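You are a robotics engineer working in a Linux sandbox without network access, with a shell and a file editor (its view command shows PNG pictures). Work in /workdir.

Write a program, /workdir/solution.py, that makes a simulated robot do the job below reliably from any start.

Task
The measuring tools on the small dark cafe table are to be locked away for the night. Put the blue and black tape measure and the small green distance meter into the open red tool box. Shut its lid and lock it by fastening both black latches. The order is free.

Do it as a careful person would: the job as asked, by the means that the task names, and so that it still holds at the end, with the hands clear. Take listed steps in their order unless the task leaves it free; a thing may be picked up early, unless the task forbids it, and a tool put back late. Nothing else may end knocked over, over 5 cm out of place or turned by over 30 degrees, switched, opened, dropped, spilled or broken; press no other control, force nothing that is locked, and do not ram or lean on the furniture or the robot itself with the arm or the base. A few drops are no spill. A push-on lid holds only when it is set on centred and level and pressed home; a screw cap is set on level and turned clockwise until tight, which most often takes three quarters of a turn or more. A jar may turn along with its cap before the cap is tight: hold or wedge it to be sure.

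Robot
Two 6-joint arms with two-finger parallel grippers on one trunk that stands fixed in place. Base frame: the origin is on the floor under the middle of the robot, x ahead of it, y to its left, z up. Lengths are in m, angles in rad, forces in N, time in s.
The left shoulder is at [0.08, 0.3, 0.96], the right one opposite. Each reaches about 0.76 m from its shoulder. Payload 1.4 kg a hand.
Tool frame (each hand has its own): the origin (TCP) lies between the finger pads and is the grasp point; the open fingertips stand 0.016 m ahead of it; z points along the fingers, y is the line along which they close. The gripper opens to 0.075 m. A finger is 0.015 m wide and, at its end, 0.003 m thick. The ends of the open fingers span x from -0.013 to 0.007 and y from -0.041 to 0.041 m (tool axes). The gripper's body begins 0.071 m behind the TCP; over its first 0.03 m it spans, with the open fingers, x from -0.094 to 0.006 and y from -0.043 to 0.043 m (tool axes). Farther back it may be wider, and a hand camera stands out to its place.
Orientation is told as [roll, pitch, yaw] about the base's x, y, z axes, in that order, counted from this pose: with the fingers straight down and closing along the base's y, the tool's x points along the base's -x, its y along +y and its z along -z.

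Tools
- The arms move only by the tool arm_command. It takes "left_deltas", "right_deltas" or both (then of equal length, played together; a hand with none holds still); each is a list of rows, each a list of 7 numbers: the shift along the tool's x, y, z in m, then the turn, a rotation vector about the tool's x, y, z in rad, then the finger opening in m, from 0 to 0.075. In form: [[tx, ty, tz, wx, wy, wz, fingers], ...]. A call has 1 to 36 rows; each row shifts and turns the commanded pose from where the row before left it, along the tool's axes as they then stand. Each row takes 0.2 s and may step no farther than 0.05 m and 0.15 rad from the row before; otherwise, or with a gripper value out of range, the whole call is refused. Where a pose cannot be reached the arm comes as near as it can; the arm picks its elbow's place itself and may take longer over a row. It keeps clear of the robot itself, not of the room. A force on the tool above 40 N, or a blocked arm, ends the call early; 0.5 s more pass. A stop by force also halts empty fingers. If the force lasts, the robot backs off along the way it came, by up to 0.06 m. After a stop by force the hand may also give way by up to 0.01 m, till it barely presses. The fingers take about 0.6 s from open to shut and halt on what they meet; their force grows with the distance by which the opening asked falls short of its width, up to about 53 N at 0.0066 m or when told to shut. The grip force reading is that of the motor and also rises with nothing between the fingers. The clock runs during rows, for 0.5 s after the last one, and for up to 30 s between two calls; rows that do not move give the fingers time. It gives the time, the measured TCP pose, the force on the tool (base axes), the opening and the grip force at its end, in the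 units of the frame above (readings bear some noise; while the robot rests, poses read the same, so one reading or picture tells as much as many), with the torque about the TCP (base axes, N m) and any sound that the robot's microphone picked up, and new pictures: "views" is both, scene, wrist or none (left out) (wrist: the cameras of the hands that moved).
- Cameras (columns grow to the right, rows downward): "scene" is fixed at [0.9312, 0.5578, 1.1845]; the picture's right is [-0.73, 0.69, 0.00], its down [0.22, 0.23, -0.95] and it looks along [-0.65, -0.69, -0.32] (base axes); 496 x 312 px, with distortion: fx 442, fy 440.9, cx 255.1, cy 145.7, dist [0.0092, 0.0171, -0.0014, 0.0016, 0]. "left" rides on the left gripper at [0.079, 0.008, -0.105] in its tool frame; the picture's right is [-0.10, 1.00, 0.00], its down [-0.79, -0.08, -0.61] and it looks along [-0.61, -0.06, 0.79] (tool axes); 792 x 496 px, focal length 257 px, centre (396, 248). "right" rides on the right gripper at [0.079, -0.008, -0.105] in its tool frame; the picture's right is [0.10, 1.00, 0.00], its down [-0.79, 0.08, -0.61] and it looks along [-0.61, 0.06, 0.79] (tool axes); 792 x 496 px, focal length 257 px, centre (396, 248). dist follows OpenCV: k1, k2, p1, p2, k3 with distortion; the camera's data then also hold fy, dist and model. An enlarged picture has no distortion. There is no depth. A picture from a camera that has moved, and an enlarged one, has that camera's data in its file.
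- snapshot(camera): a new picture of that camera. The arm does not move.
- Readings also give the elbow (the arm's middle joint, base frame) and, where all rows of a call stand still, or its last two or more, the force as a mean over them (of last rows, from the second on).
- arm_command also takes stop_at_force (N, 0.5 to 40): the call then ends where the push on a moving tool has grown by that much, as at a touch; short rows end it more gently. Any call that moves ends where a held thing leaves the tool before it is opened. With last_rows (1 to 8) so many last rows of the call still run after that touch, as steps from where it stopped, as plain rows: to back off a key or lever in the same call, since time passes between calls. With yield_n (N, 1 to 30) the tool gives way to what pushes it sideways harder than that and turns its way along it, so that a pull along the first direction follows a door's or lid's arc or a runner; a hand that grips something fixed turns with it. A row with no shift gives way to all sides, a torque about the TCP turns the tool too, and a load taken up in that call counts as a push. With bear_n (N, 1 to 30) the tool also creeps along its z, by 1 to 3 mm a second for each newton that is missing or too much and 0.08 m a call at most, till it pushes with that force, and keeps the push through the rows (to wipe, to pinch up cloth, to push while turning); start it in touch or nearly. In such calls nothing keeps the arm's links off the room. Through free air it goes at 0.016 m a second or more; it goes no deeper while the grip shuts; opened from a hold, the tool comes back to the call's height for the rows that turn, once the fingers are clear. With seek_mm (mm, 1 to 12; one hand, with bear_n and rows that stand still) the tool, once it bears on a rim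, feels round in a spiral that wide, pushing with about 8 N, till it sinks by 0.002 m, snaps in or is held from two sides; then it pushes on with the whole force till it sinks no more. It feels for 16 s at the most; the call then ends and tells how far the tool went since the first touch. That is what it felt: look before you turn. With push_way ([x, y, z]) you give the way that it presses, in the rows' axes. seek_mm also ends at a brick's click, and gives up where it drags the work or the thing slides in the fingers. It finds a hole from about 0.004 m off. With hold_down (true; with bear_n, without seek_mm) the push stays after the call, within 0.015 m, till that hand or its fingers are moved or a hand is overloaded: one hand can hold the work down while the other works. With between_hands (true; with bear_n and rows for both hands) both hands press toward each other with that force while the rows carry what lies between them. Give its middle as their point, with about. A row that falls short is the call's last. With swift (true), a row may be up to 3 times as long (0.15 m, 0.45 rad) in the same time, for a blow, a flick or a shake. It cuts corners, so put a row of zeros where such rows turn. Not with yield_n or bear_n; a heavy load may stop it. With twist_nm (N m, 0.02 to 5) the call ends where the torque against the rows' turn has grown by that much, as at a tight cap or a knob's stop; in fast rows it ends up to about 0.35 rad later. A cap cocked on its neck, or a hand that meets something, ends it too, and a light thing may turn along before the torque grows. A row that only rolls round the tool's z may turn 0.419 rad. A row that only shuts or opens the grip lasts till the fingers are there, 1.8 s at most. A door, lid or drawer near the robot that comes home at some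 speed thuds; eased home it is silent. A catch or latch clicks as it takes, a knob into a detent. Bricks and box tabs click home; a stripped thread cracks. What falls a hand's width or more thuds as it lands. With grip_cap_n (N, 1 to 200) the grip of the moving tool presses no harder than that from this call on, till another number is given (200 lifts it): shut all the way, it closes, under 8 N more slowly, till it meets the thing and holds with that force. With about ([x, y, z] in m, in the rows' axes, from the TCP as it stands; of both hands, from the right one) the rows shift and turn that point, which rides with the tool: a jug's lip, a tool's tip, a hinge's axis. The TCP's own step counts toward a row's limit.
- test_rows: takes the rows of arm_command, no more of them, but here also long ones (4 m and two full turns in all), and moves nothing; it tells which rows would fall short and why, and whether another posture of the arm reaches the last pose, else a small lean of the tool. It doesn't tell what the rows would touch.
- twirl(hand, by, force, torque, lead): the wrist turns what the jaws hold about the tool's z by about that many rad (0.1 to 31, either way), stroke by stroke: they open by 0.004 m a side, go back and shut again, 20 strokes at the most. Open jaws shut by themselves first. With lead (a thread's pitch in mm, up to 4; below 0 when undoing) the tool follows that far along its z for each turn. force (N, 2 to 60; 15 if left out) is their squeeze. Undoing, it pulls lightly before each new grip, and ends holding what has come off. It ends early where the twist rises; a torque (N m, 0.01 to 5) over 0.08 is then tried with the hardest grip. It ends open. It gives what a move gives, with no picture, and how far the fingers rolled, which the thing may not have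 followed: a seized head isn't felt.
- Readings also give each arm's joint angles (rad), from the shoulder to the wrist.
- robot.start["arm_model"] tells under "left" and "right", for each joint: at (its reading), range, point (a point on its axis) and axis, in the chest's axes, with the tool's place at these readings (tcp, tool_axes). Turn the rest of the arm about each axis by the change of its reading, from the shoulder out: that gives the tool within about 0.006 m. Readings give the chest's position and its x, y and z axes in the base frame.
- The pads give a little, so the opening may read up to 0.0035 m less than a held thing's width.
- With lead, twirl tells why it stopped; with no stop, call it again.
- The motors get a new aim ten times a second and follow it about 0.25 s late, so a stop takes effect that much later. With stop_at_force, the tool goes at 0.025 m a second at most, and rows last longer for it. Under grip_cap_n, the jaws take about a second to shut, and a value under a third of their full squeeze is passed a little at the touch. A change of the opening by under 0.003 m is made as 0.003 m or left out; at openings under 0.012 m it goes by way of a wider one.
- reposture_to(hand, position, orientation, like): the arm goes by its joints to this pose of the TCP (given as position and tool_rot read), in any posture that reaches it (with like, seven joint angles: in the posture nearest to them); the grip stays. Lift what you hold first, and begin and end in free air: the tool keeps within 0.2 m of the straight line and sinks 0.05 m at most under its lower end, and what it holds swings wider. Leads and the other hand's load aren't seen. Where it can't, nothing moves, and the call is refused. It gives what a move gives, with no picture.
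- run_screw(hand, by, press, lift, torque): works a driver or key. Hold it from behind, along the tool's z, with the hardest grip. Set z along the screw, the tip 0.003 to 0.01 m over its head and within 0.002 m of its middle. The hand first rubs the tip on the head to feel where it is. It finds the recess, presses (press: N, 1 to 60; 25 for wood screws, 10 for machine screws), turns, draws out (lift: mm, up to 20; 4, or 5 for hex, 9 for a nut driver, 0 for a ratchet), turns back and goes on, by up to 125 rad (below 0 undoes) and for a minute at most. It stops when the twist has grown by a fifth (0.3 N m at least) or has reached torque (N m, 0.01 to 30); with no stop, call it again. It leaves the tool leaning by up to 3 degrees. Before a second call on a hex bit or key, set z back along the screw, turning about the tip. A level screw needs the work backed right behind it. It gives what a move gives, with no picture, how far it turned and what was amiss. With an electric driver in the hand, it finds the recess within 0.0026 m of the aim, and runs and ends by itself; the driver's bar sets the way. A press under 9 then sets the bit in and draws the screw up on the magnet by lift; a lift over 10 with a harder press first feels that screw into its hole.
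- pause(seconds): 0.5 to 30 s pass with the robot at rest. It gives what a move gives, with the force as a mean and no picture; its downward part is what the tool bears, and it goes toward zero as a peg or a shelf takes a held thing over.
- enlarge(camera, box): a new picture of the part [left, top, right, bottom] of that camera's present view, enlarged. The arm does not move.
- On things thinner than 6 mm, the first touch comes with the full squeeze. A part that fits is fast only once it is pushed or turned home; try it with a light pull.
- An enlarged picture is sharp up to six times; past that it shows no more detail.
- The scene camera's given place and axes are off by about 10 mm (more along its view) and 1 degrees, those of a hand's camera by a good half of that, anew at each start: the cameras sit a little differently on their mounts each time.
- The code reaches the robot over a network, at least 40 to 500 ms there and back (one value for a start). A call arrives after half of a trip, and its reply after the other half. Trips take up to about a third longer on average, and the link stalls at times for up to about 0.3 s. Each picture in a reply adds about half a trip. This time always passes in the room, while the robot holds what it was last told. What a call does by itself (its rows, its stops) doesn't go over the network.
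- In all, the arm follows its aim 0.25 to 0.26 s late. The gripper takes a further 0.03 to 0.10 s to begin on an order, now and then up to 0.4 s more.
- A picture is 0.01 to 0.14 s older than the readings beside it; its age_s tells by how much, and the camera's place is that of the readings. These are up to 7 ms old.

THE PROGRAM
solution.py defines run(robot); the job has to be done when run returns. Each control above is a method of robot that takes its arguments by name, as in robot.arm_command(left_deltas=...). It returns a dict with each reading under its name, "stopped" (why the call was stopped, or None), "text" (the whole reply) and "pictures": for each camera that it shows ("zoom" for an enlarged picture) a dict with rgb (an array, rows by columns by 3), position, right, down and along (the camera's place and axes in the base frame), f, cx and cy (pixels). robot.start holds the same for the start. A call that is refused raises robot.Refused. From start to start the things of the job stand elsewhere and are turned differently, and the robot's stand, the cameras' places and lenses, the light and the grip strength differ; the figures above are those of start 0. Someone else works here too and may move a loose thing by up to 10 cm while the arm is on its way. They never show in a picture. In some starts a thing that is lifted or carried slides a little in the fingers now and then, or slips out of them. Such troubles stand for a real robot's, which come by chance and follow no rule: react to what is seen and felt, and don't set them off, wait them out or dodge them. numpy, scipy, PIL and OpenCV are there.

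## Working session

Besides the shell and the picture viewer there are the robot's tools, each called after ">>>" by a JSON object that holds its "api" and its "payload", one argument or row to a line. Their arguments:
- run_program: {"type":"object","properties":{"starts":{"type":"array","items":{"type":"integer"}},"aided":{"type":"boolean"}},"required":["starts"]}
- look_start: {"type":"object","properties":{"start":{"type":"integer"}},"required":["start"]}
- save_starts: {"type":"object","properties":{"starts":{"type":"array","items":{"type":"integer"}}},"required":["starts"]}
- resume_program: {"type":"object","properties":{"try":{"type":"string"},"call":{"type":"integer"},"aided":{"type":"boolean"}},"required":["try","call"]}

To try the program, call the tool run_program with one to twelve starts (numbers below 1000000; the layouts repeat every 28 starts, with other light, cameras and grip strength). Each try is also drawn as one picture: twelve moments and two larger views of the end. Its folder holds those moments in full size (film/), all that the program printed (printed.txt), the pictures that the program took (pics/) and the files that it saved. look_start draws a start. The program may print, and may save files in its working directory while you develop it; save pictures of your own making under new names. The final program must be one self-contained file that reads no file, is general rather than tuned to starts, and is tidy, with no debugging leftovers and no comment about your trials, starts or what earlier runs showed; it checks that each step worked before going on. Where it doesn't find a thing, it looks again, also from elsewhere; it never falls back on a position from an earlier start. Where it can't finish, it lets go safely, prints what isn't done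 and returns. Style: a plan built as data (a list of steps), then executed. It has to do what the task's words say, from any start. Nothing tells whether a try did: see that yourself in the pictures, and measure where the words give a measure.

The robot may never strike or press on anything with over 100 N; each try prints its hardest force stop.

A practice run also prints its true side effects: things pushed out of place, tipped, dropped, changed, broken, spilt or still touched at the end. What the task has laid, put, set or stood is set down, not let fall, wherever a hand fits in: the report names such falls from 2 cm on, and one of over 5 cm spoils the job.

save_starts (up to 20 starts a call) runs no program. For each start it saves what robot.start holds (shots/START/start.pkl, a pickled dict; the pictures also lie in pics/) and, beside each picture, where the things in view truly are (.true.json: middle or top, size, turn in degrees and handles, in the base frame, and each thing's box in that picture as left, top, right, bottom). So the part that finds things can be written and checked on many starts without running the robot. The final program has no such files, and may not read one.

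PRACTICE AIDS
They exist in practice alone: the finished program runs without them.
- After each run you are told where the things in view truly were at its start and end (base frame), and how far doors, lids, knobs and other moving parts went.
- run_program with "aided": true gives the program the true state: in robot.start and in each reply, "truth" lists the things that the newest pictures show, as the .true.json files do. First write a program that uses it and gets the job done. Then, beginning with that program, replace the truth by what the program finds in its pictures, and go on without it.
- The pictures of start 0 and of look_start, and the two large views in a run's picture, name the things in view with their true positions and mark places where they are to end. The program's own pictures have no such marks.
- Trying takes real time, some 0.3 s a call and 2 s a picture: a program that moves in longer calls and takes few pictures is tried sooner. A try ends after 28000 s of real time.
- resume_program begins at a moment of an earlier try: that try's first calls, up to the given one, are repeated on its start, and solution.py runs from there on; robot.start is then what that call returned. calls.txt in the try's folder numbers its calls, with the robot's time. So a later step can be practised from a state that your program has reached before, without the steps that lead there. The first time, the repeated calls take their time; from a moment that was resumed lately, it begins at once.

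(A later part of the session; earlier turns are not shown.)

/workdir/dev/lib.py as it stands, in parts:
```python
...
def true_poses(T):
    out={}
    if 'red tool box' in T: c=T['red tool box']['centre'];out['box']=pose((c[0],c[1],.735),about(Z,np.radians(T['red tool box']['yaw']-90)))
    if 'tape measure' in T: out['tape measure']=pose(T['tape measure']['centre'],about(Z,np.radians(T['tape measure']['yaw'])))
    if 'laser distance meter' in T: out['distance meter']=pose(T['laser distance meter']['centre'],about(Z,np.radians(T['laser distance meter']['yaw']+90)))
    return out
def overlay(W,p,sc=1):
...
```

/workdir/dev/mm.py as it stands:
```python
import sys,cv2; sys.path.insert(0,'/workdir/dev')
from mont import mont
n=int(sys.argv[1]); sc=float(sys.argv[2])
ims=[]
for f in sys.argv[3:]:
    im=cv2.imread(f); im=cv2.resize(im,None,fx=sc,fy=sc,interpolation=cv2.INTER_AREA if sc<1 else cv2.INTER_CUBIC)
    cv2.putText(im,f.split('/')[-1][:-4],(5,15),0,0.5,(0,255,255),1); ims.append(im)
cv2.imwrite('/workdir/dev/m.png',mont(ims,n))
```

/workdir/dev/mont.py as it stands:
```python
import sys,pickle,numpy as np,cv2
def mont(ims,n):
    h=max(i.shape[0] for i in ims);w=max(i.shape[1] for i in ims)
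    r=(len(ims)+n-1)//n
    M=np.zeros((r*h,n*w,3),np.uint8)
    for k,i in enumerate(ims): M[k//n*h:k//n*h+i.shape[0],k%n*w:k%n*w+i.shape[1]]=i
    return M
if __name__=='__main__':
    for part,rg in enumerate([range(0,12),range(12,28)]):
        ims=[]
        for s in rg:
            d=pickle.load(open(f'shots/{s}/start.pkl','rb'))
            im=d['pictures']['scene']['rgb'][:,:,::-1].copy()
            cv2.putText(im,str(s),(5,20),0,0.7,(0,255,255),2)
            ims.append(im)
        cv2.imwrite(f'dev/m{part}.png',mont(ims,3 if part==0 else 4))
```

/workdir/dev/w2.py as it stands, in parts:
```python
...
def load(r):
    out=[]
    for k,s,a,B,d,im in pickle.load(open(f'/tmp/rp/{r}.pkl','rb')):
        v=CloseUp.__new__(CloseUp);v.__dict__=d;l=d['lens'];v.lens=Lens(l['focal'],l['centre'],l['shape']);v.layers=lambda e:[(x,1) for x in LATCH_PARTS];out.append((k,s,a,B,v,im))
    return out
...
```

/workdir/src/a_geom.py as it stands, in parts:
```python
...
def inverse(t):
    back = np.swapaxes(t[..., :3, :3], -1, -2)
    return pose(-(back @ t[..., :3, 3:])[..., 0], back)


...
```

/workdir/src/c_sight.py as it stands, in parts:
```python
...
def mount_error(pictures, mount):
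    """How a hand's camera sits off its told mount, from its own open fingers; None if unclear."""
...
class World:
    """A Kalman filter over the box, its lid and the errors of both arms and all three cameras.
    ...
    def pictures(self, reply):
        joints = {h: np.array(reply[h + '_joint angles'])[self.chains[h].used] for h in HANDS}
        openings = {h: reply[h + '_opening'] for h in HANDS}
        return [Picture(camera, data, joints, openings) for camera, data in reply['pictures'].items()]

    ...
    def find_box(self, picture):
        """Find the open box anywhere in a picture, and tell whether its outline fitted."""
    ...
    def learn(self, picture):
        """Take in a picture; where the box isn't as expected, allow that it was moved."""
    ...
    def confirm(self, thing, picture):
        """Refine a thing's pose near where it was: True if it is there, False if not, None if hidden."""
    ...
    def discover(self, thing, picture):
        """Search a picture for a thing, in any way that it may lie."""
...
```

```bash
cd /workdir && sed -n 188,228p src/c_sight.py; cat dev/wrap.py; cat dev/w1.py; python3 dev/mm.py 3 0.6 runs/014_start8/ov/005l.jpg runs/014_start8/ov/007l.jpg runs/014_start8/ov/009l.jpg runs/014_start8/ov/011l.jpg runs/014_start8/ov/013l.jpg runs/014_start8/ov/017l.jpg
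```

```text
            lambda z: np.r_[((seen(z * usual) - edges) * across).sum(1) * found / 0.7, z],
            error / usual, loss='cauchy')
        error = result.x * usual
    return error if (found & (np.abs(result.fun[:-6]) < 1.5)).mean() > 0.6 else None


# ---------------------------------------------------------------- what is known of the scene

BOX, LID, SCENE, PLAY = slice(0, 4), 4, slice(5, 11), slice(11, 17)
ARM = {'left': slice(17, 29), 'right': slice(29, 41)}
MOUNT = {'left': slice(41, 47), 'right': slice(47, 53)}
Fit = namedtuple('Fit', 'share state spread')
NO_FIT = Fit(0.0, None, None)
# The part of the table, in the box's frame, on which the things are looked for.
TABLE_X, TABLE_Y = (-0.15, 0.43), (-0.27, 0.22)
OUTLINE_AREA = 1200


class World:
    """A Kalman filter over the box, its lid and the errors of both arms and all three cameras.

    The red box is the landmark: each picture of its outline corrects all of these together.
    """

    def __init__(self, start):
        self.chains = {h: Chain(start['arm_model'][h], np.array(start['chest position'])) for h in HANDS}
        self.state, doubt = np.zeros(53), np.zeros(53)
        doubt[BOX], doubt[LID] = (0.04, 0.04, 0.03, 0.15), 0.1
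        doubt[SCENE] = (0.008, 0.008, 0.014, 0.014, 0.014, 0.014)
        for hand in HANDS:
            doubt[ARM[hand]] = (0.012, 0.012, 0.012, 0.012, 0.012, 0.004,
                                0.02, 0.02, 0.02, 0.05, 0.025, 0.025)
            doubt[MOUNT[hand]] = (0.005, 0.005, 0.005, 0.007, 0.007, 0.007)
        self.spread = np.diag(doubt ** 2)
        self.latches = {-1: LATCH_OPEN, 1: LATCH_OPEN}
        self.things = [tape_measure(), distance_meter()]
        self.portraits = {hand: [] for hand in HANDS}
        own = [picture for picture in self.pictures(start) if picture.camera in HANDS]
        self.lenses = {picture.camera: picture.lens for picture in own}
        self.mounts = {picture.camera: self.told_mount(picture) for picture in own}

# dev wrapper: logs all calls (replayable), writes a trace file and overlays
import traceback
class Logged:
    def __init__(s,robot,replay=None):
        s._r=robot;s._log=[];s._replay=replay;s.start=robot.start if robot else replay[0][2];s._log.append(('start',{},s.start));s.Refused=getattr(robot,'Refused',ValueError);s._truth={t['name']:t for t in s.start.get('truth',[])}
    def __getattr__(s,name):
        def call(**kw):
            if s._replay:
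                if len(s._log)>=len(s._replay): raise SystemExit('replay over')
                n,k,r=s._replay[len(s._log)]
                if n!=name: raise SystemExit(f'replay diverged at {len(s._log)} {n} {name}')
            else: r=getattr(s._r,name)(**kw)
            s._log.append((name,kw,r))
            for t in r.get('truth',[]): s._truth[t['name']]=t
            if name=='arm_command':
                h='left' if 'left_deltas' in kw else 'right';odd=[l for l in r['text'].split('\n') if not l.startswith(('time','left_','right_','chest','left joints','right joints','truth'))]
                T(f"#{len(s._log)-1} t{r['time']:.0f} {h[0]} n{len(kw[h+'_deltas'])} p{np.array(r[h+'_position'])*100} F{np.array(r[h+'_force'])} o{r[h+'_opening']}",r['stopped'] or '',*[o[:200] for o in odd],depth=2)
            return r
        return call
TR=[]
def T(*a,depth=0):
    st=[f.name for f in traceback.extract_stack() if '/src/f_' in f.filename or '/src/g_e' in f.filename]
    TR.append(' '.join(map(str,a))+('  <'+'/'.join(st[-2:])+'>' if depth else ''))
PICS=[]
def instrument(L):
    def wrap(cls,name,after):
        f=getattr(cls,name)
        def g(self,*a,**k):
            r=f(self,*a,**k);after(self,r,*a,**k);return r
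        setattr(cls,name,g)
    def err(W,t):
        TP=true_poses(L._truth)
        if t.pose is None: return 'None'
        b=spot(inverse(W.box()),t.pose[:3,3])*1000;out=f'at {b.round()} up{np.argmax(np.abs(t.pose[2,:3]))}'
        if t.name in TP and 'box' in TP:
            P=W.box()@inverse(TP['box'])@TP[t.name];R=P[:3,:3].T@t.pose[:3,:3]
            out+=f' err {((t.pose-P)[:3,3]*1000).round()} {(np.degrees(np.arctan2(R[1,0],R[0,0]))+90)%180-90:.0f}'
        return out
    def aft(what):
        def f(W,r,t,p):
            T(f'   {what} {t.name[0]} {p.camera} {r} {np.array(getattr(p,"note",0))} {err(W,t)}')
            if PICS and PICS[-1][0] is p: PICS[-1][2]=overlay(W,p)
        return f
    wrap(World,'confirm',aft('confirm'));wrap(World,'discover',aft('discover'))
    def latch(W,r,p,side):
        t=L._truth.get('red tool box %s latch'%('first','second')[side>0],{});T(f'   latch {side} {r} {np.array(p.note)} true',t.get('now'))
    wrap(World,'measure_latch',latch)
    def strained(A,r,postures,forces):
        W=A.world;T('   strain',*[f"{h[0]} tip{(spot(inverse(W.box())@A.tool(h),(0,0,FINGERTIP))*1000).round()} ask{(f@W.box()[:3,:3]).round()} F{(np.array(A.reply.get(h+'_mean force',A.reply[h+'_force']))@W.box()[:3,:3]).round()}" for h,f in forces.items()])
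    wrap(Arms,'strain',strained)
    def glided(A,r,h,path,paces):
        W=A.world;e=six_of(inverse(W.arm(h).forward(path[-1]))@A.tool(h));TR[-1]+=f" e{((A.tool(h)-W.arm(h).forward(path[-1]))[:3,3]*1000).round().astype(int)} {np.degrees(np.linalg.norm(e[3:])):.0f}"
    wrap(Arms,'glide',glided)
    import builtins
    globals()['print']=lambda *a:(builtins.print(*a),T('PRINT',*a))
    def looked(A,p,cam):
        W=A.world;T(f'#{len(L._log)-1} look {cam} {p.fitted} {np.array(getattr(p,"note",0))} box {W.state[:3]*1000} {np.degrees(W.state[3:5])}',depth=1);PICS.append([p,len(L._log)-1,overlay(W,p)]);p.state=W.state.copy();p.spread=W.spread.copy();p.world=W;p.truth=dict(L._truth)
    wrap(Arms,'look',looked)
    g=globals()
    for n in('plan_transfer','plan_sharing','plan_staging','plan_packing'):
        def mk(f,n):
            def w(*a,**k):
                r=f(*a,**k)
                if '/src/d_' not in traceback.extract_stack()[-2].filename: T('  ',n,'%.2f'%r.cost,*((a[1].name,r.grasp.hand,'%.2f pitch %.2f'%(r.grasp.cost,r.grasp.pitch),r.packer) if n=='plan_transfer' else (r.posture,)))
                return r
            return w
        g[n]=mk(g[n],n)
def finish(L,save=True):
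    import os
    open('trace.txt','w').write('\n'.join(TR)+'\n');os.makedirs('ov',exist_ok=True)
    for p,k,im in PICS: cv2.imwrite(f'ov/{k:03d}{p.camera[0]}.jpg',im)
    if save: pickle.dump(L._log,open('log.pkl','wb'))
def logged_run(robot,main,replay=None):
    L=Logged(robot,replay);instrument(L);t0=time.process_time()
    try: main(L)
    except Exception: e=traceback.format_exc();T(e);print(e[-600:])
    finally: T('cpu %.0f'%(time.process_time()-t0));finish(L,replay is None)
from lib import *
exec(open('wrap.py').read());exec(compile(open('e3.py').read(),'/workdir/src/g_e3.py','exec'))
import os;os.makedirs('/tmp/rp',exist_ok=True);os.chdir('/tmp/rp')
r=sys.argv[1]
try: logged_run(None,main,pickle.load(open(f'/workdir/runs/{r}/log.pkl','rb')))
except SystemExit as e: print(e)
out=[]
for p,k,_ in PICS:
    if p.camera=='left' and abs(p.state[LID])<.1: 
        W=p.world;W.state,W.spread=p.state,p.spread
        for side,n in((-1,'first'),(1,'second')):
            v=W.latch_view(p,side);a=p.truth['red tool box %s latch'%n]['now']
            if v.shown.sum()>8000: v.layers=None;v.maps=None;out.append((k,side,a,W.box(),v,sample(p.rgb,v.pixels)))
pickle.dump([(k,s,a,B,v.__dict__|{'lens':v.lens.__dict__},im) for k,s,a,B,v,im in out],open(f'/tmp/rp/{r}.pkl','wb'));print([(o[:3]) for o in out])
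```

View /workdir/dev/m.png

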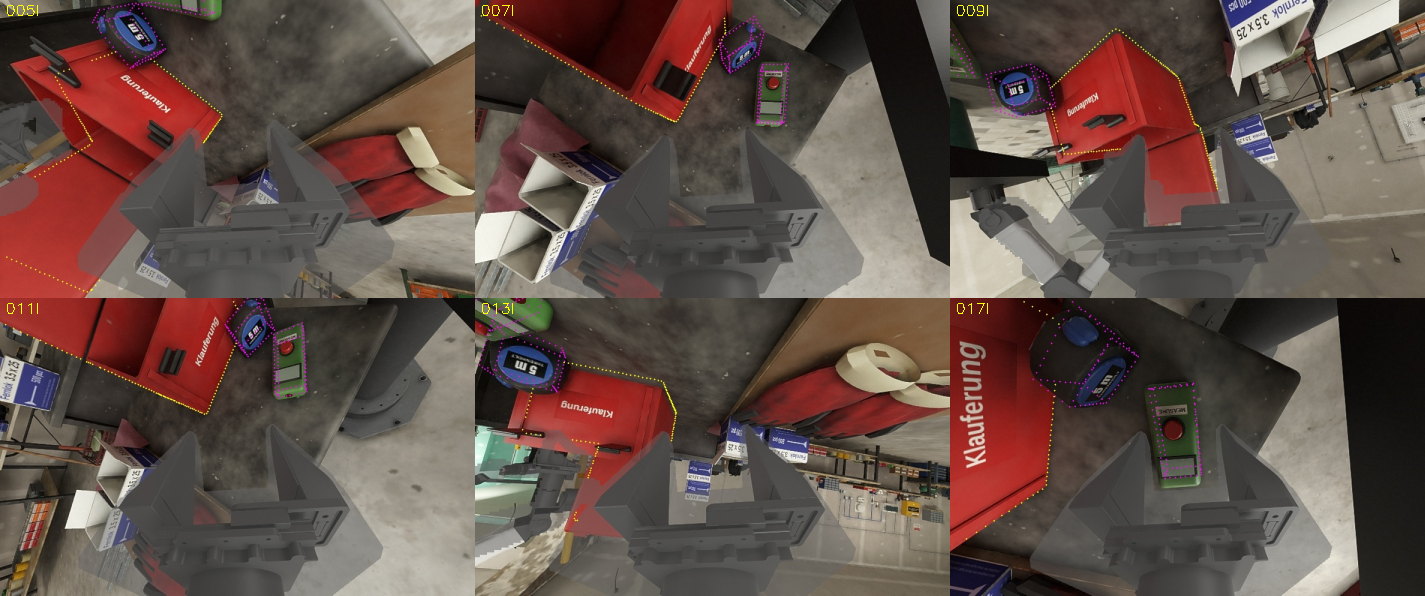

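```bash
cd /workdir && cat dev/lib.py | head -60; sed -n 255,300p src/c_sight.py; cat runs/014_start8/printed.txt | tail -30 | cut -c1-220
```

```text
import sys,pickle,time,json,glob
sys.path.insert(0,'/workdir/dev')
for _f in sorted(glob.glob('/workdir/src/[a-y]_*.py')): exec(compile(open(_f).read(),_f,'exec'))
from mont import mont
np.set_printoptions(precision=2,suppress=True,linewidth=190)
def start(s): return pickle.load(open(f'/workdir/shots/{s}/start.pkl','rb'))
def truth(s): return {t['name']:t for c in ('scene','left','right') for t in json.load(open(f'/workdir/shots/{s}/pics/000_{c}.true.json'))['things']}
def true_poses(T):
    out={}
    if 'red tool box' in T: c=T['red tool box']['centre'];out['box']=pose((c[0],c[1],.735),about(Z,np.radians(T['red tool box']['yaw']-90)))
    if 'tape measure' in T: out['tape measure']=pose(T['tape measure']['centre'],about(Z,np.radians(T['tape measure']['yaw'])))
    if 'laser distance meter' in T: out['distance meter']=pose(T['laser distance meter']['centre'],about(Z,np.radians(T['laser distance meter']['yaw']+90)))
    return out
def overlay(W,p,sc=1):
    im=p.rgb[:,:,::-1].copy();m=W.robot_mask(p,p.lens,p.eye);im[m>0]=im[m>0]//2+50
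    T=inverse(p.eye)@W.box();part,pts,_=W.outline_marks(p,m,W.state)
    for k,q in zip(part,pts): cv2.circle(im,tuple(p.lens.pixels(spot(T@(lid_frame(W.lid) if k else np.eye(4)),q)).round().astype(int)),1,(0,255,255),-1)
    for t in W.things:
        if t.pose is not None:
            for q in carry(inverse(p.eye)@t.pose,block_points(-t.half,t.half,.008)):
                if q[2]>.02: cv2.circle(im,tuple(p.lens.pixels(q).round().astype(int)),1,(255,0,255),-1)
    return cv2.resize(im,None,fx=sc,fy=sc,interpolation=cv2.INTER_AREA)
            return picture.told @ nudge(state[..., SCENE])
        tool = self.arm(picture.camera, state).forward(picture.joints[picture.camera])
        return tool @ nudge(state[..., PLAY]) @ self.mount(picture, state)

    def robot_mask(self, picture, lens, eye, depth=np.inf):
        """The pixels that the robot covers nearer than depth, for a lens at the picture's eye."""
        mask, back = lens.canvas(), inverse(eye)
        for hand in HANDS:
            arm, q, opening = self.arm(hand), picture.joints[hand], picture.openings[hand]
            body = Body(arm, opening, upper_arm=True)
            centres = carry(back, body.placed(q))
            shown = np.linalg.norm(centres, axis=1) < depth
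            if hand == picture.camera:
                shown &= body.link < 5
                margin = 0.002 + 1.2 * math.sqrt(np.diag(self.spread)[MOUNT[hand]][:3].max())
                tool = back @ picture.eye @ inverse(self.mount(picture, self.state))
                parts = [np.vstack(finger_corners(opening, side)) for side in (-1, 1)]
                parts.append(block_points((-0.094, -0.062, -0.085), (0.008, 0.062, -0.056), 1.0))
                for part in parts:
                    grown = part[:, None] + margin * np.vstack([np.eye(3), -np.eye(3)])
                    lens.paint(mask, Solid(grown.reshape(-1, 3)), tool)
            lens.paint_balls(mask, centres[shown], body.radii[shown] + 0.012)
        return mask

    def red_parts(self, state):
        return [(BOX_BODY, np.eye(4)), (LID_BODY, lid_frame(state[LID]))]

    def red_fit(self, picture, mask, factor):
        """A cost for states: minus the pixels of red, less those of other colours, in the box."""
        lens = picture.lens.smaller(factor)
        worth = 0.6 * (1 - picture.maps['red']) * (mask == 0) - picture.maps['red']
        worth = cv2.resize(worth, lens.shape[::-1], interpolation=cv2.INTER_AREA)

        def cost(states):
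            costs = []
            for state, seen in zip(states, inverse(self.eye(picture, states)) @ self.box(states)):
                canvas = lens.canvas()
                for solid, frame in self.red_parts(state):
                    lens.paint(canvas, solid, seen @ frame)
                costs.append(cv2.sumElems(worth * canvas)[0])
            return np.array(costs)
        return cost

    def find_box(self, picture):
        """Find the open box anywhere in a picture, and tell whether its outline fitted."""
        picture.eye = self.eye(picture, self.state)
put the distance meter into the box: the left arm stopped: stopped in row 2 (left hand): the force on the tool passed its limit at 44 N (the readings are from after the stop); the commanded pose is now the measured one
put the distance meter into the box: the left arm stopped: stopped in row 2 (left hand): the force on the tool passed its limit at 45 N (the readings are from after the stop); the commanded pose is now the measured one
put the distance meter into the box: the left arm stopped: stopped in row 2 (left hand): the force on the tool passed its limit at 45 N (the readings are from after the stop); the commanded pose is now the measured one
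put the distance meter into the box: the left arm stopped: stopped in row 4 (left hand): the force on the tool passed its limit at 40 N (the readings are from after the stop); the commanded pose is now the measured one
put the distance meter into the box: the left arm stopped: stopped in row 2 (left hand): the force on the tool passed its limit at 45 N (the readings are from after the stop); the commanded pose is now the measured one
put the distance meter into the box: the left arm stopped: stopped in row 2 (left hand): the force on the tool passed its limit at 45 N (the readings are from after the stop); the commanded pose is now the measured one
put the distance meter into the box: the left arm stopped: stopped in row 2 (left hand): the force on the tool passed its limit at 44 N (the readings are from after the stop); the commanded pose is now the measured one
put the distance meter into the box: the left arm stopped: stopped in row 2 (left hand): the force on the tool passed its limit at 47 N (the readings are from after the stop); the commanded pose is now the measured one
put the distance meter into the box: the left arm stopped: stopped in row 2 (left hand): the force on the tool passed its limit at 46 N (the readings are from after the stop); the commanded pose is now the measured one
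put the distance meter into the box: the left arm stopped: stopped in row 2 (left hand): the force on the tool passed its limit at 49 N (the readings are from after the stop); the commanded pose is now the measured one
Not done: put the distance meter into the box; put the tape measure into the box; shut the lid; fasten the first latch; fasten the second latch; draw the hands back
```

```bash
cd /workdir/dev && cat > x1.py <<'EOF'
from lib import *
r=sys.argv[1]
log=pickle.load(open(f'/workdir/runs/{r}/log.pkl','rb'))
S=log[0][2];W=World(S);TP=true_poses({t['name']:t for t in S['truth']})
print('true box',TP['box'][:3,3]*1000)
def show(tag,p):
    s=W.state
    print(tag,p.camera,p.fitted,np.array(getattr(p,'note',0)),'box',s[:3]*1000,np.degrees(s[3:5]))
    if p.camera in HANDS:
        h=p.camera;print('    base',s[ARM[h]][:3]*1000,np.degrees(s[ARM[h]][3:6]),'off',np.degrees(s[ARM[h]][6:]),'mount',s[MOUNT[h]][:3]*1000,np.degrees(s[MOUNT[h]][3:]))
pics=[W.pictures({**S,'pictures':log[k][2]['pictures']})[0] for k in (1,2,3)]
print(any(map(W.find_box,pics)));show('find',pics[0]);ims=[]
for p in pics:
    p.fitted or W.learn(p);show('l',p);ims.append(overlay(W,p))
for h in HANDS:
    print(h,mount_error([p for p in pics if p.camera==h],W.mounts[h]))
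cv2.imwrite('m.png',np.hstack(ims[1:]))
EOF
python3 x1.py 014_start8
```

```text
true box [495. -42. 735.]
True
find scene True [237.     0.52   1.64] box [496.09 -57.09 739.7 ] [136.35  77.85]
l scene True [237.     0.52   1.64] box [496.09 -57.09 739.7 ] [136.35  77.85]
l left True [59.    0.76  9.27] box [492.42 -47.68 740.01] [135.75  77.86]
    base [ 0.7  -6.76  0.52] [-0.06  0.09  0.01] off [-0.3   0.24  0.23  1.6  -0.51  1.1 ] mount [ 3.11  0.8  -4.71] [ 0.02  0.09 -0.09]
l right True [49.    1.    4.03] box [497.11 -43.76 740.57] [135.68  77.89]
    base [-8.08 -4.61  0.96] [-0.06 -0.28  0.02] off [ 0.59 -0.72 -0.39 -2.75  0.35 -1.36] mount [-0.78  2.02 -2.08] [-0.06  0.01 -0.08]
left [ 0.01  0.   -0.01  0.    0.01 -0.  ]
right [-0.  0. -0.  0. -0.  0.]
```

View /workdir/dev/m.png

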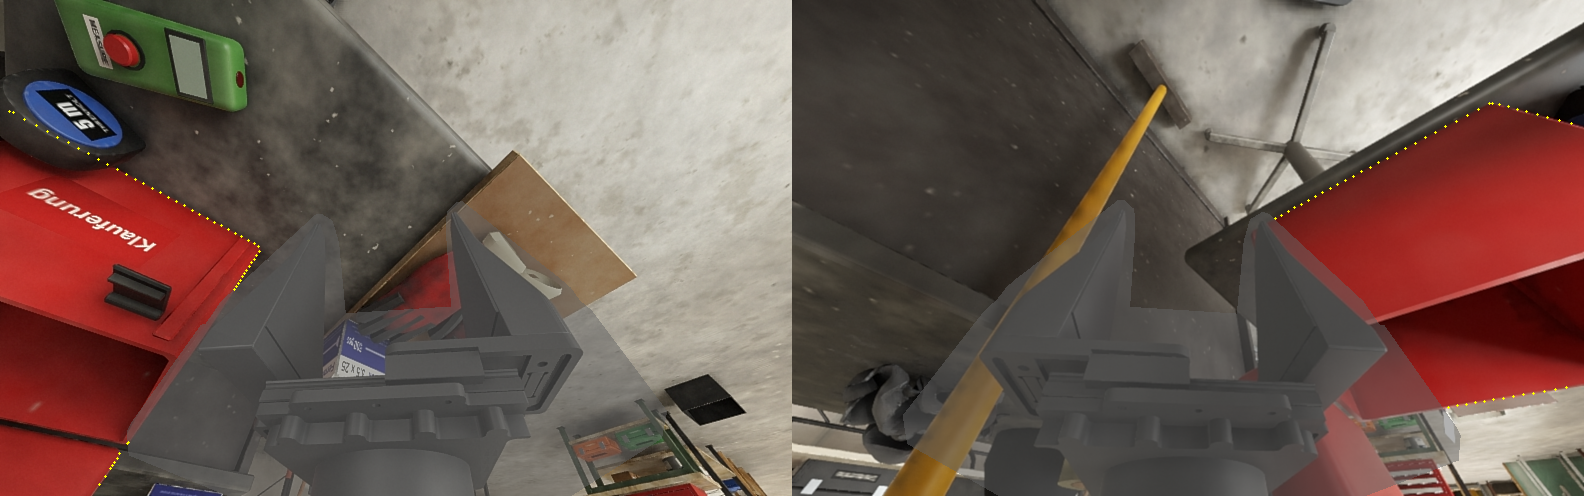

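```bash
cd /workdir/dev && cat >> x1.py <<'EOF'
print('--- without first left')
for order in ((5,7,9,11,13,2,17),(9,5,13,7,11,2,17),(13,11,9,7,5,2,17)):
    W=World(S);W.find_box(W.pictures({**S,'pictures':log[1][2]['pictures']})[0])
    for t in W.things: t.pose=W.box()@inverse(TP['box'])@TP[t.name]
    for k in order:
        j=max([i for i in range(k) if log[i][0]!='snapshot'])
        p=W.pictures({**log[j][2],'pictures':log[k][2]['pictures']})[0];W.learn(p);show(k,p)
    print()
EOF
python3 x1.py 014_start8 | tail -50
```

```text
l right True [49.    1.    4.03] box [497.11 -43.76 740.57] [135.68  77.89]
    base [-8.08 -4.61  0.96] [-0.06 -0.28  0.02] off [ 0.59 -0.72 -0.39 -2.75  0.35 -1.36] mount [-0.78  2.02 -2.08] [-0.06  0.01 -0.08]
left [ 0.01  0.   -0.01  0.    0.01 -0.  ]
right [-0.  0. -0.  0. -0.  0.]
--- without first left
5 left True [94.    0.96  2.41] box [490.1  -50.41 737.79] [135.84  77.93]
    base [ 2.69 -5.28  3.11] [0.   0.1  0.01] off [-0.23  0.28  0.24  2.44 -0.06  1.06] mount [ 3.03  0.8  -4.59] [ 0.08  0.13 -0.06]
7 left True [66.    1.    2.41] box [488.93 -48.81 737.34] [135.73  77.92]
    base [ 3.32 -6.77  4.19] [-0.18  0.05  0.01] off [-0.24  0.19  0.31  2.45  0.07  0.75] mount [ 5.07 -0.83 -5.15] [ 0.17  0.22 -0.08]
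9 left True [121.     1.     2.96] box [489.42 -49.27 737.96] [135.79  77.88]
    base [ 3.73 -7.03  3.15] [-0.46 -0.09  0.  ] off [-0.12  0.01  0.41  2.63  0.52  1.08] mount [ 4.4  -0.49 -5.4 ] [ 0.21  0.1  -0.16]
11 left True [84.    1.    3.47] box [488.29 -48.37 738.15] [135.69  77.86]
    base [ 4.12 -7.27  2.87] [-0.21 -0.07  0.01] off [-0.29 -0.13  0.46  2.88  0.26  0.77] mount [ 4.83 -0.29 -5.87] [ 0.09  0.07 -0.09]
13 left True [112.     0.99   1.02] box [488.26 -48.3  738.28] [135.69  77.92]
    base [ 4.18 -7.16  2.15] [-0.26 -0.23  0.01] off [-0.28 -0.07  0.39  3.01  0.3   0.83] mount [ 4.84 -0.38 -5.86] [ 0.05  0.1  -0.07]
2 left True [46.   1.   0.9] box [488.26 -47.94 738.28] [135.67  77.92]
    base [ 4.09 -7.43  2.22] [-0.27 -0.17  0.01] off [-0.3  -0.02  0.3   3.02  0.3   0.8 ] mount [ 4.83 -0.12 -6.21] [ 0.04  0.09 -0.07]
17 left True [26.    1.    0.94] box [487.78 -48.3  738.18] [135.68  77.92]
    base [ 4.58 -7.22  2.22] [-0.15 -0.25  0.01] off [-0.28 -0.16  0.65  2.89  0.18  0.85] mount [ 4.9  -0.04 -6.06] [ 0.04  0.12 -0.06]

9 left True [118.     1.     3.11] box [489.67 -49.63 738.03] [135.76  77.83]
    base [ 2.81 -6.22  3.7 ] [-0.03  0.11  0.01] off [-0.3   0.3   0.23  2.53  0.29  1.28] mount [ 3.84  1.68 -4.13] [ 0.03  0.06 -0.05]
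5 left True [95.    0.96  0.89] box [489.75 -49.15 737.86] [135.75  77.89]
    base [ 2.55 -6.42  3.69] [-0.34  0.1   0.01] off [-0.29  0.29  0.24  2.57  0.46  1.02] mount [ 4.07  1.28 -4.27] [ 0.06  0.01 -0.08]
13 left True [108.     0.99   0.83] box [488.99 -48.77 738.01] [135.71  77.96]
    base [ 2.97 -6.32  2.79] [-0.27 -0.05  0.02] off [-0.38  0.16  0.3   2.82  0.33  0.92] mount [ 3.99  1.03 -3.93] [ 0.01  0.04 -0.05]
7 left True [66.    1.    4.91] box [488.57 -47.98 738.49] [135.68  77.94]
    base [ 3.78 -7.47  1.93] [-0.42 -0.2   0.01] off [-0.26  0.06  0.34  2.91  0.42  0.9 ] mount [ 5.06  1.06 -6.07] [ 0.14  0.07 -0.04]
11 left True [84.   1.   3.6] box [487.78 -47.74 738.58] [135.63  77.9 ]
    base [ 4.23 -7.53  1.92] [-0.32 -0.24  0.01] off [-0.34 -0.09  0.44  3.06  0.36  0.71] mount [ 4.94  0.81 -6.03] [ 0.09  0.05 -0.04]
2 left True [43.    1.    0.42] box [487.86 -47.6  738.6 ] [135.63  77.9 ]
    base [ 4.21 -7.7   1.9 ] [-0.32 -0.2   0.01] off [-0.34 -0.09  0.4   3.06  0.36  0.73] mount [ 4.95  0.95 -6.27] [ 0.08  0.04 -0.04]
17 left True [26.    1.    0.84] box [487.44 -47.9  738.54] [135.63  77.9 ]
    base [ 4.64 -7.52  1.86] [-0.19 -0.28  0.01] off [-0.33 -0.19  0.69  2.96  0.23  0.77] mount [ 5.03  1.01 -6.15] [ 0.08  0.08 -0.03]

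13 left True [108.     0.99   2.84] box [490.04 -49.18 738.27] [135.76  77.91]
    base [ 2.51 -6.    3.1 ] [-0.1   0.06  0.01] off [-0.32  0.25  0.25  2.32  0.08  1.26] mount [ 3.64  0.57 -3.91] [-0.03  0.06 -0.03]
11 left True [84.    1.    2.53] box [488.91 -48.64 737.85] [135.7   77.87]
    base [ 3.3  -6.68  4.11] [-0.48 -0.14  0.01] off [-0.31  0.07  0.3   2.65  0.49  0.83] mount [ 3.93 -1.15 -4.86] [ 0.03  0.02 -0.04]
9 left True [121.     1.     3.13] box [489.05 -48.88 738.1 ] [135.72  77.88]
    base [ 3.49 -6.66  3.51] [-0.31 -0.23  0.01] off [-0.27 -0.01  0.25  2.96  0.53  1.03] mount [ 3.77 -1.4  -4.72] [ 0.02 -0.04 -0.09]
7 left True [66.    1.    1.44] box [488.36 -47.56 738.79] [135.63  77.87]
    base [ 3.91 -7.5   2.19] [-0.35 -0.18  0.01] off [-0.36 -0.08  0.02  3.52  0.44  0.68] mount [ 4.53 -0.23 -5.86] [-0.03  0.03 -0.  ]
5 left True [97.    0.96  1.89] box [488.01 -47.95 738.45] [135.65  77.92]
    base [ 4.19 -7.14  2.39] [-0.3  -0.24  0.01] off [-0.34 -0.05  0.38  3.11  0.34  0.75] mount [ 4.78 -0.2  -5.65] [ 0.01  0.05 -0.02]
2 left True [46.    1.    0.84] box [488.07 -47.74 738.45] [135.64  77.92]
    base [ 4.15 -7.35  2.42] [-0.3  -0.2   0.01] off [-0.33 -0.03  0.33  3.08  0.34  0.77] mount [ 4.78  0.02 -6.  ] [ 0.01  0.05 -0.02]
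17 left True [26.   1.   0.9] box [487.68 -48.1  738.36] [135.65  77.92]
    base [ 4.59 -7.17  2.45] [-0.18 -0.25  0.01] off [-0.32 -0.17  0.65  2.94  0.21  0.83] mount [ 4.84  0.1  -5.86] [ 0.02  0.08 -0.01]
```

```bash
cd /workdir/dev && cat > x2.py <<'EOF'
from lib import *
r=sys.argv[1]
log=pickle.load(open(f'/workdir/runs/{r}/log.pkl','rb'))
S=log[0][2];W=World(S);TP=true_poses({t['name']:t for t in S['truth']})
def show(tag,p):
    s=W.state
    print(tag,p.camera,p.fitted,np.array(getattr(p,'note',0)),'box',s[:3]*1000,np.degrees(s[3:5]))
    if p.camera in HANDS:
        h=p.camera;print('    base',s[ARM[h]][:3]*1000,np.degrees(s[ARM[h]][3:6]),'off',np.degrees(s[ARM[h]][6:]),'mount',s[MOUNT[h]][:3]*1000,np.degrees(s[MOUNT[h]][3:]))
fo=World.fit_outline
def f(self,p,b,s):
    r=fo(self,p,b,s);print('      fit',p.camera,'%.2f'%r.share,np.array(getattr(p,'note',0)));return r
World.fit_outline=f
pics=[W.pictures({**S,'pictures':log[k][2]['pictures']})[0] for k in (1,2,3)]
print(any(map(W.find_box,pics)));show('find',pics[0]);ims=[]
for p in pics:
    p.fitted or W.learn(p);show('l',p);ims.append(overlay(W,p))
    for thing in W.things[::-1]:
        if thing.pose is None or W.confirm(thing,p) is False: W.discover(thing,p)
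cv2.imwrite('m.png',np.hstack(ims[1:]))
EOF
python3 x2.py 014_start8
```

```text
      fit scene 0.83 [213.     0.85   3.29]
      fit scene 0.50 [237.     0.53   1.67]
      fit scene 0.50 [237.     0.52   1.64]
True
find scene True [237.     0.52   1.64] box [496.09 -57.09 739.7 ] [136.35  77.85]
l scene True [237.     0.52   1.64] box [496.09 -57.09 739.7 ] [136.35  77.85]
      fit left 0.79 [43.    0.93  8.83]
l left True [43.    0.93  8.83] box [503.02 -59.63 731.64] [136.45  77.87]
    base [-11.8    5.56  18.38] [-0.18 -0.34  0.03] off [-0.86 -0.81 -0.03  3.51 -0.64  0.79] mount [ 3.62  0.79 -5.74] [-0.01  0.07 -0.11]
      fit right 0.85 [46.    0.98  5.1 ]
l right True [46.    0.98  5.1 ] box [502.26 -52.11 731.98] [136.02  77.88]
    base [ -2.47 -10.68  -0.28] [-0.14 -0.19  0.01] off [ 0.37 -0.5  -0.4  -2.77  0.91 -1.64] mount [-1.09  2.15 -1.89] [-0.04 -0.01 -0.11]
```

View /workdir/dev/m.png

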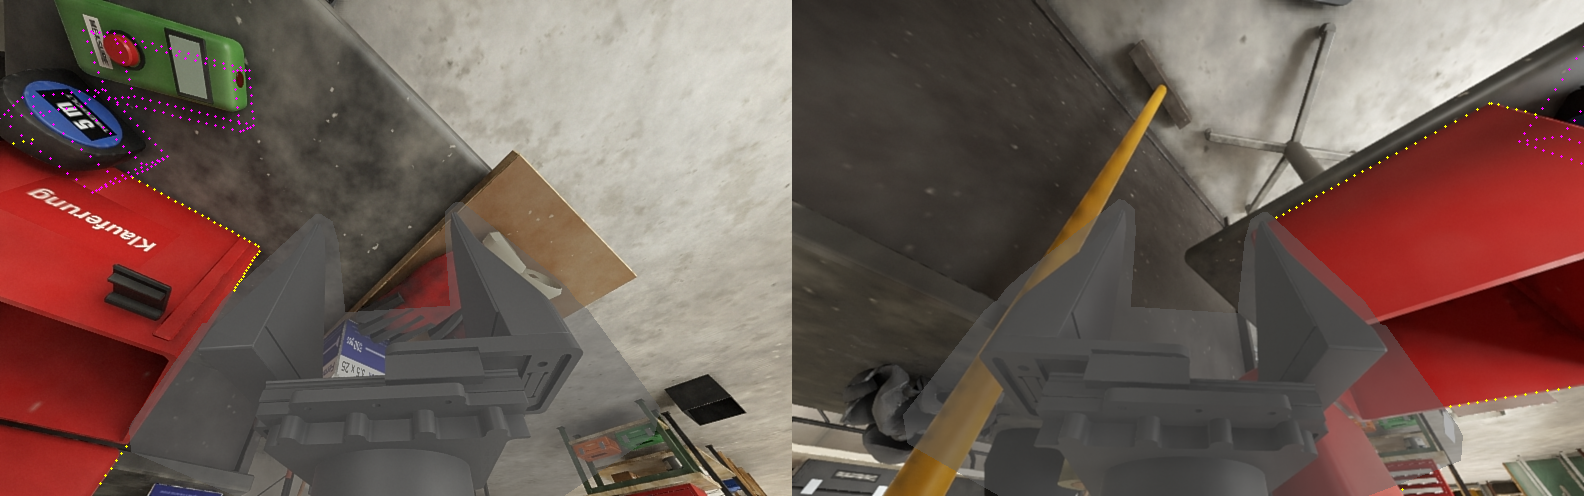

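```bash
cd /workdir/dev && cat > x3.py <<'EOF'
from lib import *
log=pickle.load(open(f'/workdir/runs/014_start8/log.pkl','rb'))
S=log[0][2];W=World(S);TP=true_poses({t['name']:t for t in S['truth']})
W.find_box(W.pictures({**S,'pictures':log[1][2]['pictures']})[0])
for t in W.things: t.pose=W.box()@inverse(TP['box'])@TP[t.name]
for k in (5,7,9,11,13,2):
    j=max([i for i in range(k) if log[i][0]!='snapshot'])
    p=W.pictures({**log[j][2],'pictures':log[k][2]['pictures']})[0];W.learn(p)
a=cv2.resize(overlay(W,p)[300:,:300],None,fx=2.5,fy=2.5);b=cv2.resize((255*(p.rgb[300:,:300,::-1]/255.)**.6).astype(np.uint8),None,fx=2.5,fy=2.5)
cv2.imwrite('m.png',np.hstack([a,b]))
EOF
python3 x3.py
```

```text
(no output)
```

View /workdir/dev/m.png

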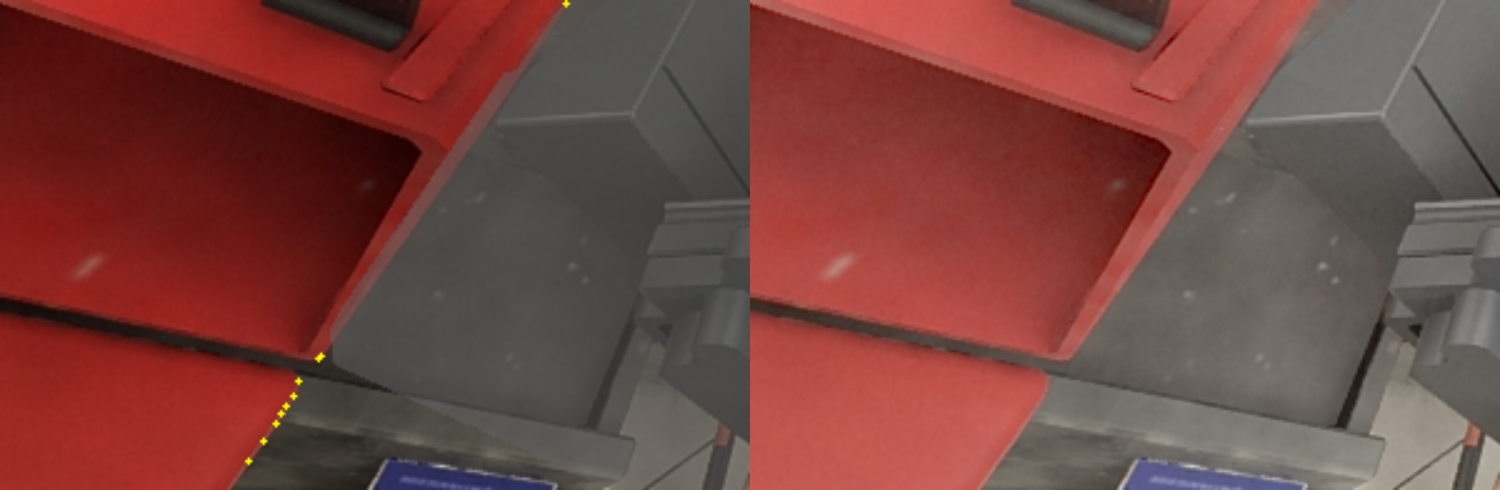

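```bash
cd /workdir && for r in runs/013_* runs/014_*; do echo $r $(grep -E "look (left|right).*survey" $r/trace.txt | sed -E 's/.*look (.)[a-z]* (.)[a-z]* \[ *([0-9]+)\. +([0-9.]+) +([0-9.]+) *\].*/\1\2:\3,\4,\5/'); done; echo; for r in runs/013_* runs/014_*[0-7]; do echo $r $(grep -E "look (left|right|scene)" $r/trace.txt | grep -v survey | sed -E 's/.*look (.)[a-z]* (.)[a-z]* \[ *([0-9]+)\. +([0-9.]+) +([0-9]+)\.[0-9]* *\].*/\1\2:\3,\4,\5/; s/.*look (.)[a-z]* (.)[a-z]* 0 .*/\1\2/'); done; grep -n -E "^#(6[6-9]|[78][0-9]|9[0-9]|10[0-3]) |PRINT" runs/014_start6/trace.txt | cut -c1-330 | sed 's/stops so far[^<]*//'
```

```text
runs/013_start4 lT:127,0.97,2.02 lT:150,0.96,1.88 lT:139,0.99,1.85 rT:126,0.91,5.67 rT:115,0.94,3.08 rF:27,0.67,0.26 rT:163,0.96,5.3
runs/013_start9 lT:131,0.95,3.27 lT:147,0.99,1.11 lT:151,0.98,1.7 rT:129,0.88,3.21 rT:100,0.97,1.48 rT:57,0.79,0.44
runs/014_start0 lT:94,1.,2.23 lT:114,1.,1.74 lT:185,0.95,2.84 rT:98,0.82,1.22 rT:91,0.86,4.02 rT:28,0.68,0.5
runs/014_start1 lT:125,0.95,11.29 lT:89,1.,7.39 lT:222,0.96,16.7 rT:100,0.79,4.23 rT:100,0.88,2.83 rT:55,0.73,0.62
runs/014_start2 lT:140,0.94,4.07 lT:108,1.,3.28 lT:180,0.97,3.62 rT:141,0.91,7.62 rT:140,0.99,1.55 rT:40,0.88,0.99
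runs/014_start3 lT:108,0.96,3.41 lT:104,1.,0.77 lT:160,0.95,1.65 rT:127,0.81,1.89 rT:117,0.91,0.65 rT:29,0.76,0.54
runs/014_start5 lT:166,0.96,2.11 lT:171,0.96,5.55 lT:136,0.98,1.01 rT:165,0.85,2.87 rT:104,0.97,2.73 rT:30,0.87,1.02
runs/014_start6 lT:112,0.96,1.12 lT:108,1.,0.74 lT:174,0.95,6.04 rT:108,0.85,1.26 rT:111,0.95,2.57 rF:26,0.73,0.18 rT:128,0.86,2.88
runs/014_start7 lT:121,0.98,2.96 lT:145,0.97,3.49 lT:140,0.99,0.37 rT:137,0.88,2.64 rT:103,0.82,2.15 rT:56,0.77,0.07
runs/014_start8 lF:102,0.55,27.8 lT:80,0.91,13.87 lF:124,0.89,70.52 lT:97,0.93,15.22 lF:116,0.92,54.93

runs/013_start4 lT:121,0.9,2 lF lF lT:60,1.,5 lT:58,1.,1 lT:29,1.,1 lF lF lT:27,0.85,0 rT:41,0.85,0 rT:64,0.72,0 sT:153,0.84,2 lT:66,0.92,2 lT:54,0.96,2 lT:54,0.96,0 lT:155,0.97,2 lT:132,0.88,2
runs/013_start9 rT:124,0.87,0 rT:39,1.,2 rT:35,1.,0 rT:93,0.94,7 rT:102,0.84,4 lF lF lF lT:33,1.,2 lF rT:68,0.81,0 rF:62,0.52,0 sT:161,0.84,5 lT:64,0.95,2 lT:54,0.93,3 lT:143,0.99,2 lT:136,0.96,1
runs/014_start0 rT:117,0.91,2 rF rF rT:55,0.89,3 rT:72,0.72,0 rF rF rT:59,1.,4 rT:50,1.,0 rT:73,0.7,1 rF:65,0.49,0 sT:162,0.79,0 lT:61,0.95,1 lT:51,0.94,4 lT:52,0.94,1 lT:111,0.84,0 lT:161,1.,5 lT:131,0.98,2 lT:133,0.98,1 lT:123,0.9,0
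runs/014_start1 rT:111,0.84,4 rF rF rT:93,0.91,5 rT:93,0.8,1 lF lF lF sT:178,0.76,0 lF rT:73,0.73,0 rF:68,0.56,0 sT:163,0.7,0 lT:62,0.97,3 lT:52,0.92,7 lT:51,0.92,1 lT:132,0.87,4 lT:129,1.,6 lT:132,0.96,3 lT:132,0.98,1 lT:130,0.97,1
runs/014_start2 rF rF rT:43,0.88,1 rT:43,0.91,1 rF rF rF rT:52,1.,7 rT:55,0.96,2 lT:138,0.97,1 lT:68,1.,3 lF lF sT:222,0.62,0 lT:31,1.,0 rT:118,0.97,0 rF rF rT:59,0.9,4 rT:57,0.96,1 rF:34,0.44,0 sT:222,0.69,0 rF:64,0.59,0 sF:163,0.47,0 rT:154,0.69,0 sF:165,0.47,0 lT:64,0.97,2 lT:54,0.93,3 lT:53,0.92,1 lT:119,0.89,2 lT:138,0.96,2 lT:125,0.97,1 lT:124,0.94,0 lT:118,0.91,1
runs/014_start3 lT:158,0.99,2 lT:33,1.,0 rT:87,1.,1 rF rF rT:64,1.,5 rT:55,1.,1 rF rF rT:62,1.,2 rT:63,1.,0 rT:69,0.83,2 rT:75,0.63,2 sT:32,1.,0 lT:62,0.97,0 lT:50,0.94,3 lT:50,0.94,1 lT:126,0.9,1 lT:63,0.9,4 lT:119,0.82,15 lT:117,0.83,3 lT:108,0.92,9
runs/014_start5 rF rF rT:63,0.97,1 rT:64,1.,0 rT:100,0.95,1 rT:34,0.94,0 rT:35,0.89,0 rT:69,1.,2 rT:66,1.,0 rT:67,0.61,0 rF:66,0.58,0 sT:156,0.8,0 lT:58,0.95,1 lT:49,0.92,3 lT:49,0.94,0 lT:107,0.85,3 lT:135,1.,4 lT:124,0.78,2 lT:122,0.79,0 lT:102,0.92,0
runs/014_start6 lF lF lF sT:175,0.99,0 lT:46,1.,2 rT:93,0.91,2 rT:33,0.91,1 rF rT:61,0.85,2 rT:60,0.93,2 rT:98,0.64,0 rF:89,0.07,7 sT:120,0.67,0 rF:103,0.37,2 sT:112,0.71,0 rT:146,0.73,0 sT:83,1.,0 lT:65,0.94,2 lT:52,0.92,1 lT:51,0.94,0 lT:109,0.83,2 lT:63,0.92,3 lT:128,0.79,16 lT:126,0.82,6 lT:110,0.95,9
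runs/014_start7 lT:32,0.91,1 lT:27,1.,0 lT:52,0.94,6 lT:50,0.98,4 lT:141,0.96,4 lT:31,0.94,0 lT:25,1.,2 lT:63,0.97,2 lT:59,0.98,2 rF:75,0.61,1 sT:115,1.,0 rF:66,0.56,1 sT:64,1.,0 lT:58,0.97,3 lT:51,0.94,2 lT:51,0.94,0 lT:145,0.9,6 lT:91,0.91,5 lT:123,0.97,2 lT:125,0.97,0 lT:109,0.97,2
95:#66 t136 r n3 p[ 47.79 -15.21 108.9 ] F[ 1.  -1.3 -0.8] o0.0486   <shut_lid> e[ 0 -1  0] 0
96:#67 t137 r n1 p[ 47.8  -15.18 108.89] F[4.5 4.3 2.4] o0.0749   <shut_lid>
97:#68 t143 r n23 p[ 43.92 -32.91 107.98] F[0.3 0.4 3. ] o0.0749   <shut_lid>
98:#69 look right True [98.    0.64  0.45] box [ 486.84 -113.47  743.  ] [135.13  78.26]  <shut_lid/expect_box>
99:#70 t145 r n5 p[ 46.25 -30.07 107.8 ] F[-3.8  0.  -2.3] o0.0749   <shut_lid> e[ 0  1 -3] 1
100:#71 t147 r n6 p[ 49.09 -27.32 108.32] F[-3.1  0.2 -1.5] o0.0749   <shut_lid> e[0 0 1] 0
101:#72 t154 r n36 p[ 38.54 -17.35  99.55] F[ 3.1 -0.7 -4.5] o0.0749  right hand out of reach, approached as far as the arm can: row 31 (row 31: joint 4 at its end (1 is at the shoulder); short by 0.007 m and 0.035 rad)  <shut_lid>
102:PRINT shut the lid: the right arm stopped: out of reach
103:#73 t156 r n5 p[ 37.63 -21.55  99.11] F[ 0.4  0.2 -2.5] o0.0749  heard: thud  <recover> e[-2 -1 -3] 1
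104:#74 t157 r n2 p[ 37.19 -22.38  99.63] F[ 0.1  0.4 -1.5] o0.0749   <shut_lid> e[1 1 3] 1
105:#75 t161 r n13 p[ 43.4  -32.59 108.32] F[-3.1  2.3 -2.6] o0.0749   <shut_lid>
106:#76 look right False [89.    0.07  7.53] box [ 486.84 -113.47  743.  ] [135.13  78.26]  <shut_lid/expect_box>
107:#77 look scene True [120.     0.67   0.09] box [ 486.82 -113.43  742.96] [135.13  78.26]  <shut_lid/expect_box>
108:#78 t164 r n5 p[ 46.34 -30.06 109.36] F[ 2.7 -2.4  2.7] o0.0749   <shut_lid> e[ 2 -1  3] 1
109:#79 t166 r n6 p[ 48.74 -26.98 108.91] F[-2.5 -0.3 -1.6] o0.0749   <shut_lid> e[-2  0 -2] 1
110:#80 t172 r n36 p[ 37.75 -16.81 100.1 ] F[-0.3  0.1  1.6] o0.0749  right hand out of reach, approached as far as the arm can: row 29 (row 29: joint 4 at its end (1 is at the shoulder); short by 0.007 m and 0.035 rad)  <shut_lid>
111:PRINT shut the lid: the right arm stopped: out of reach
112:#81 t174 r n5 p[ 37.67 -20.11  99.56] F[ 1.   0.4 -1.4] o0.0749   <recover> e[-4  2 -4] 1
113:#82 t175 r n2 p[ 37.49 -21.13  99.84] F[ 0.9  2.1 -1.7] o0.0749   <shut_lid> e[ 1 -1  1] 0
114:#83 t184 r n36 p[ 39.97 -27.46 103.82] F[-4.6  3.  -2.7] o0.0749   <shut_lid>
115:#84 t191 r n33 p[ 42.99 -31.89 109.19] F[-2.   2.9 -2.1] o0.0749   <shut_lid>
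116:#85 look right False [103.     0.37   2.4 ] box [ 486.82 -113.43  742.96] [135.13  78.26]  <shut_lid/expect_box>
117:#86 look scene True [112.     0.71   0.22] box [ 486.82 -113.41  742.84] [135.13  78.26]  <shut_lid/expect_box>
118:#87 t194 r n5 p[ 45.72 -29.36 110.54] F[-3.1  0.9 -2.2] o0.0749   <shut_lid> e[-1  0  2] 0
119:#88 t195 r n5 p[ 48.7  -26.28 110.4 ] F[-4.4  0.4 -1.2] o0.0749   <shut_lid> e[1 1 0] 0
120:#89 t203 r n36 p[ 34.96 -13.97  97.96] F[-8.  -9.2 23.6] o0.073   <shut_lid>
121:#90 t204 r n1 p[ 34.96 -13.97  97.95] F[-8.3 -9.  23.1] o0.073   <shut_lid> e[ 0  1 35] 7
122:#91 t206 r n24 p[ 34.79 -13.96  98.35] F[-0.6 -1.2  3.2] o0.0717 stopped in row 7 (right hand): the force on the tool passed its limit at 40 N (the readings are from after the stop); the commanded pose is now the measured one 
123:PRINT shut the lid: the right arm stopped: stopped in row 7 (right hand): the force on the tool passed its limit at 40 N (the readings are from after the stop); the commanded pose is now the measured one
124:#92 t208 r n8 p[ 32.06 -18.15 102.08] F[ 3.6 -0.9 -3.7] o0.0746  <recover> e[ 2  0 -9] 1
125:#93 t209 r n2 p[ 31.69 -19.12 102.2 ] F[ 1.5  1.3 -2.4] o0.0746  <shut_lid> e[-2  0  1] 0
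126:#94 t214 r n18 p[ 33.54 -37.49 109.36] F[-0.1 -0.8 -4.4] o0.0746  <shut_lid/look_from>
127:#95 look right True [146.     0.73   0.22] box [ 487.9  -111.36  742.86] [134.71  -0.48]  <shut_lid/look_from>
128:#96 look scene True [83.    1.    0.09] box [ 488.26 -111.3   742.57] [134.73  -0.48]  <shut_lid>
129:#97 t216 r n1 p[ 33.45 -37.58 109.56] F[ 0.4  0.2 -0.9] o0.0  <fasten/hold_box>
130:#98 t221 r n19 p[ 53.86 -18.53  99.22] F[-5.9 -0.9 -2.8] o0.0  <fasten/hold_box>
131:#99 t223 r n5 p[ 53.71 -18.31  95.65] F[ 6.8 -0.9  2.2] o0.0  <fasten/hold_box> e[1 0 1] 0
132:#100 t225 r n7 p[ 53.67 -18.34  95.36] F[-0.4 -2.7  9.2] o0.0  <fasten/hold_box>
134:#101 t226 l n1 p[22.57 40.26 98.19] F[-0.3 -0.6 -0.3] o0.0  <fasten>
135:#102 t231 l n16 p[38.07 10.27 85.79] F[0.6 0.7 2.3] o0.0  <fasten>
136:#103 look left True [65.    0.94  2.24] box [ 486.7  -112.15  742.  ] [134.49  -0.42]  <fasten/expect_box>
178:PRINT Both tools are in the box, its lid is shut and both latches are fastened.
```

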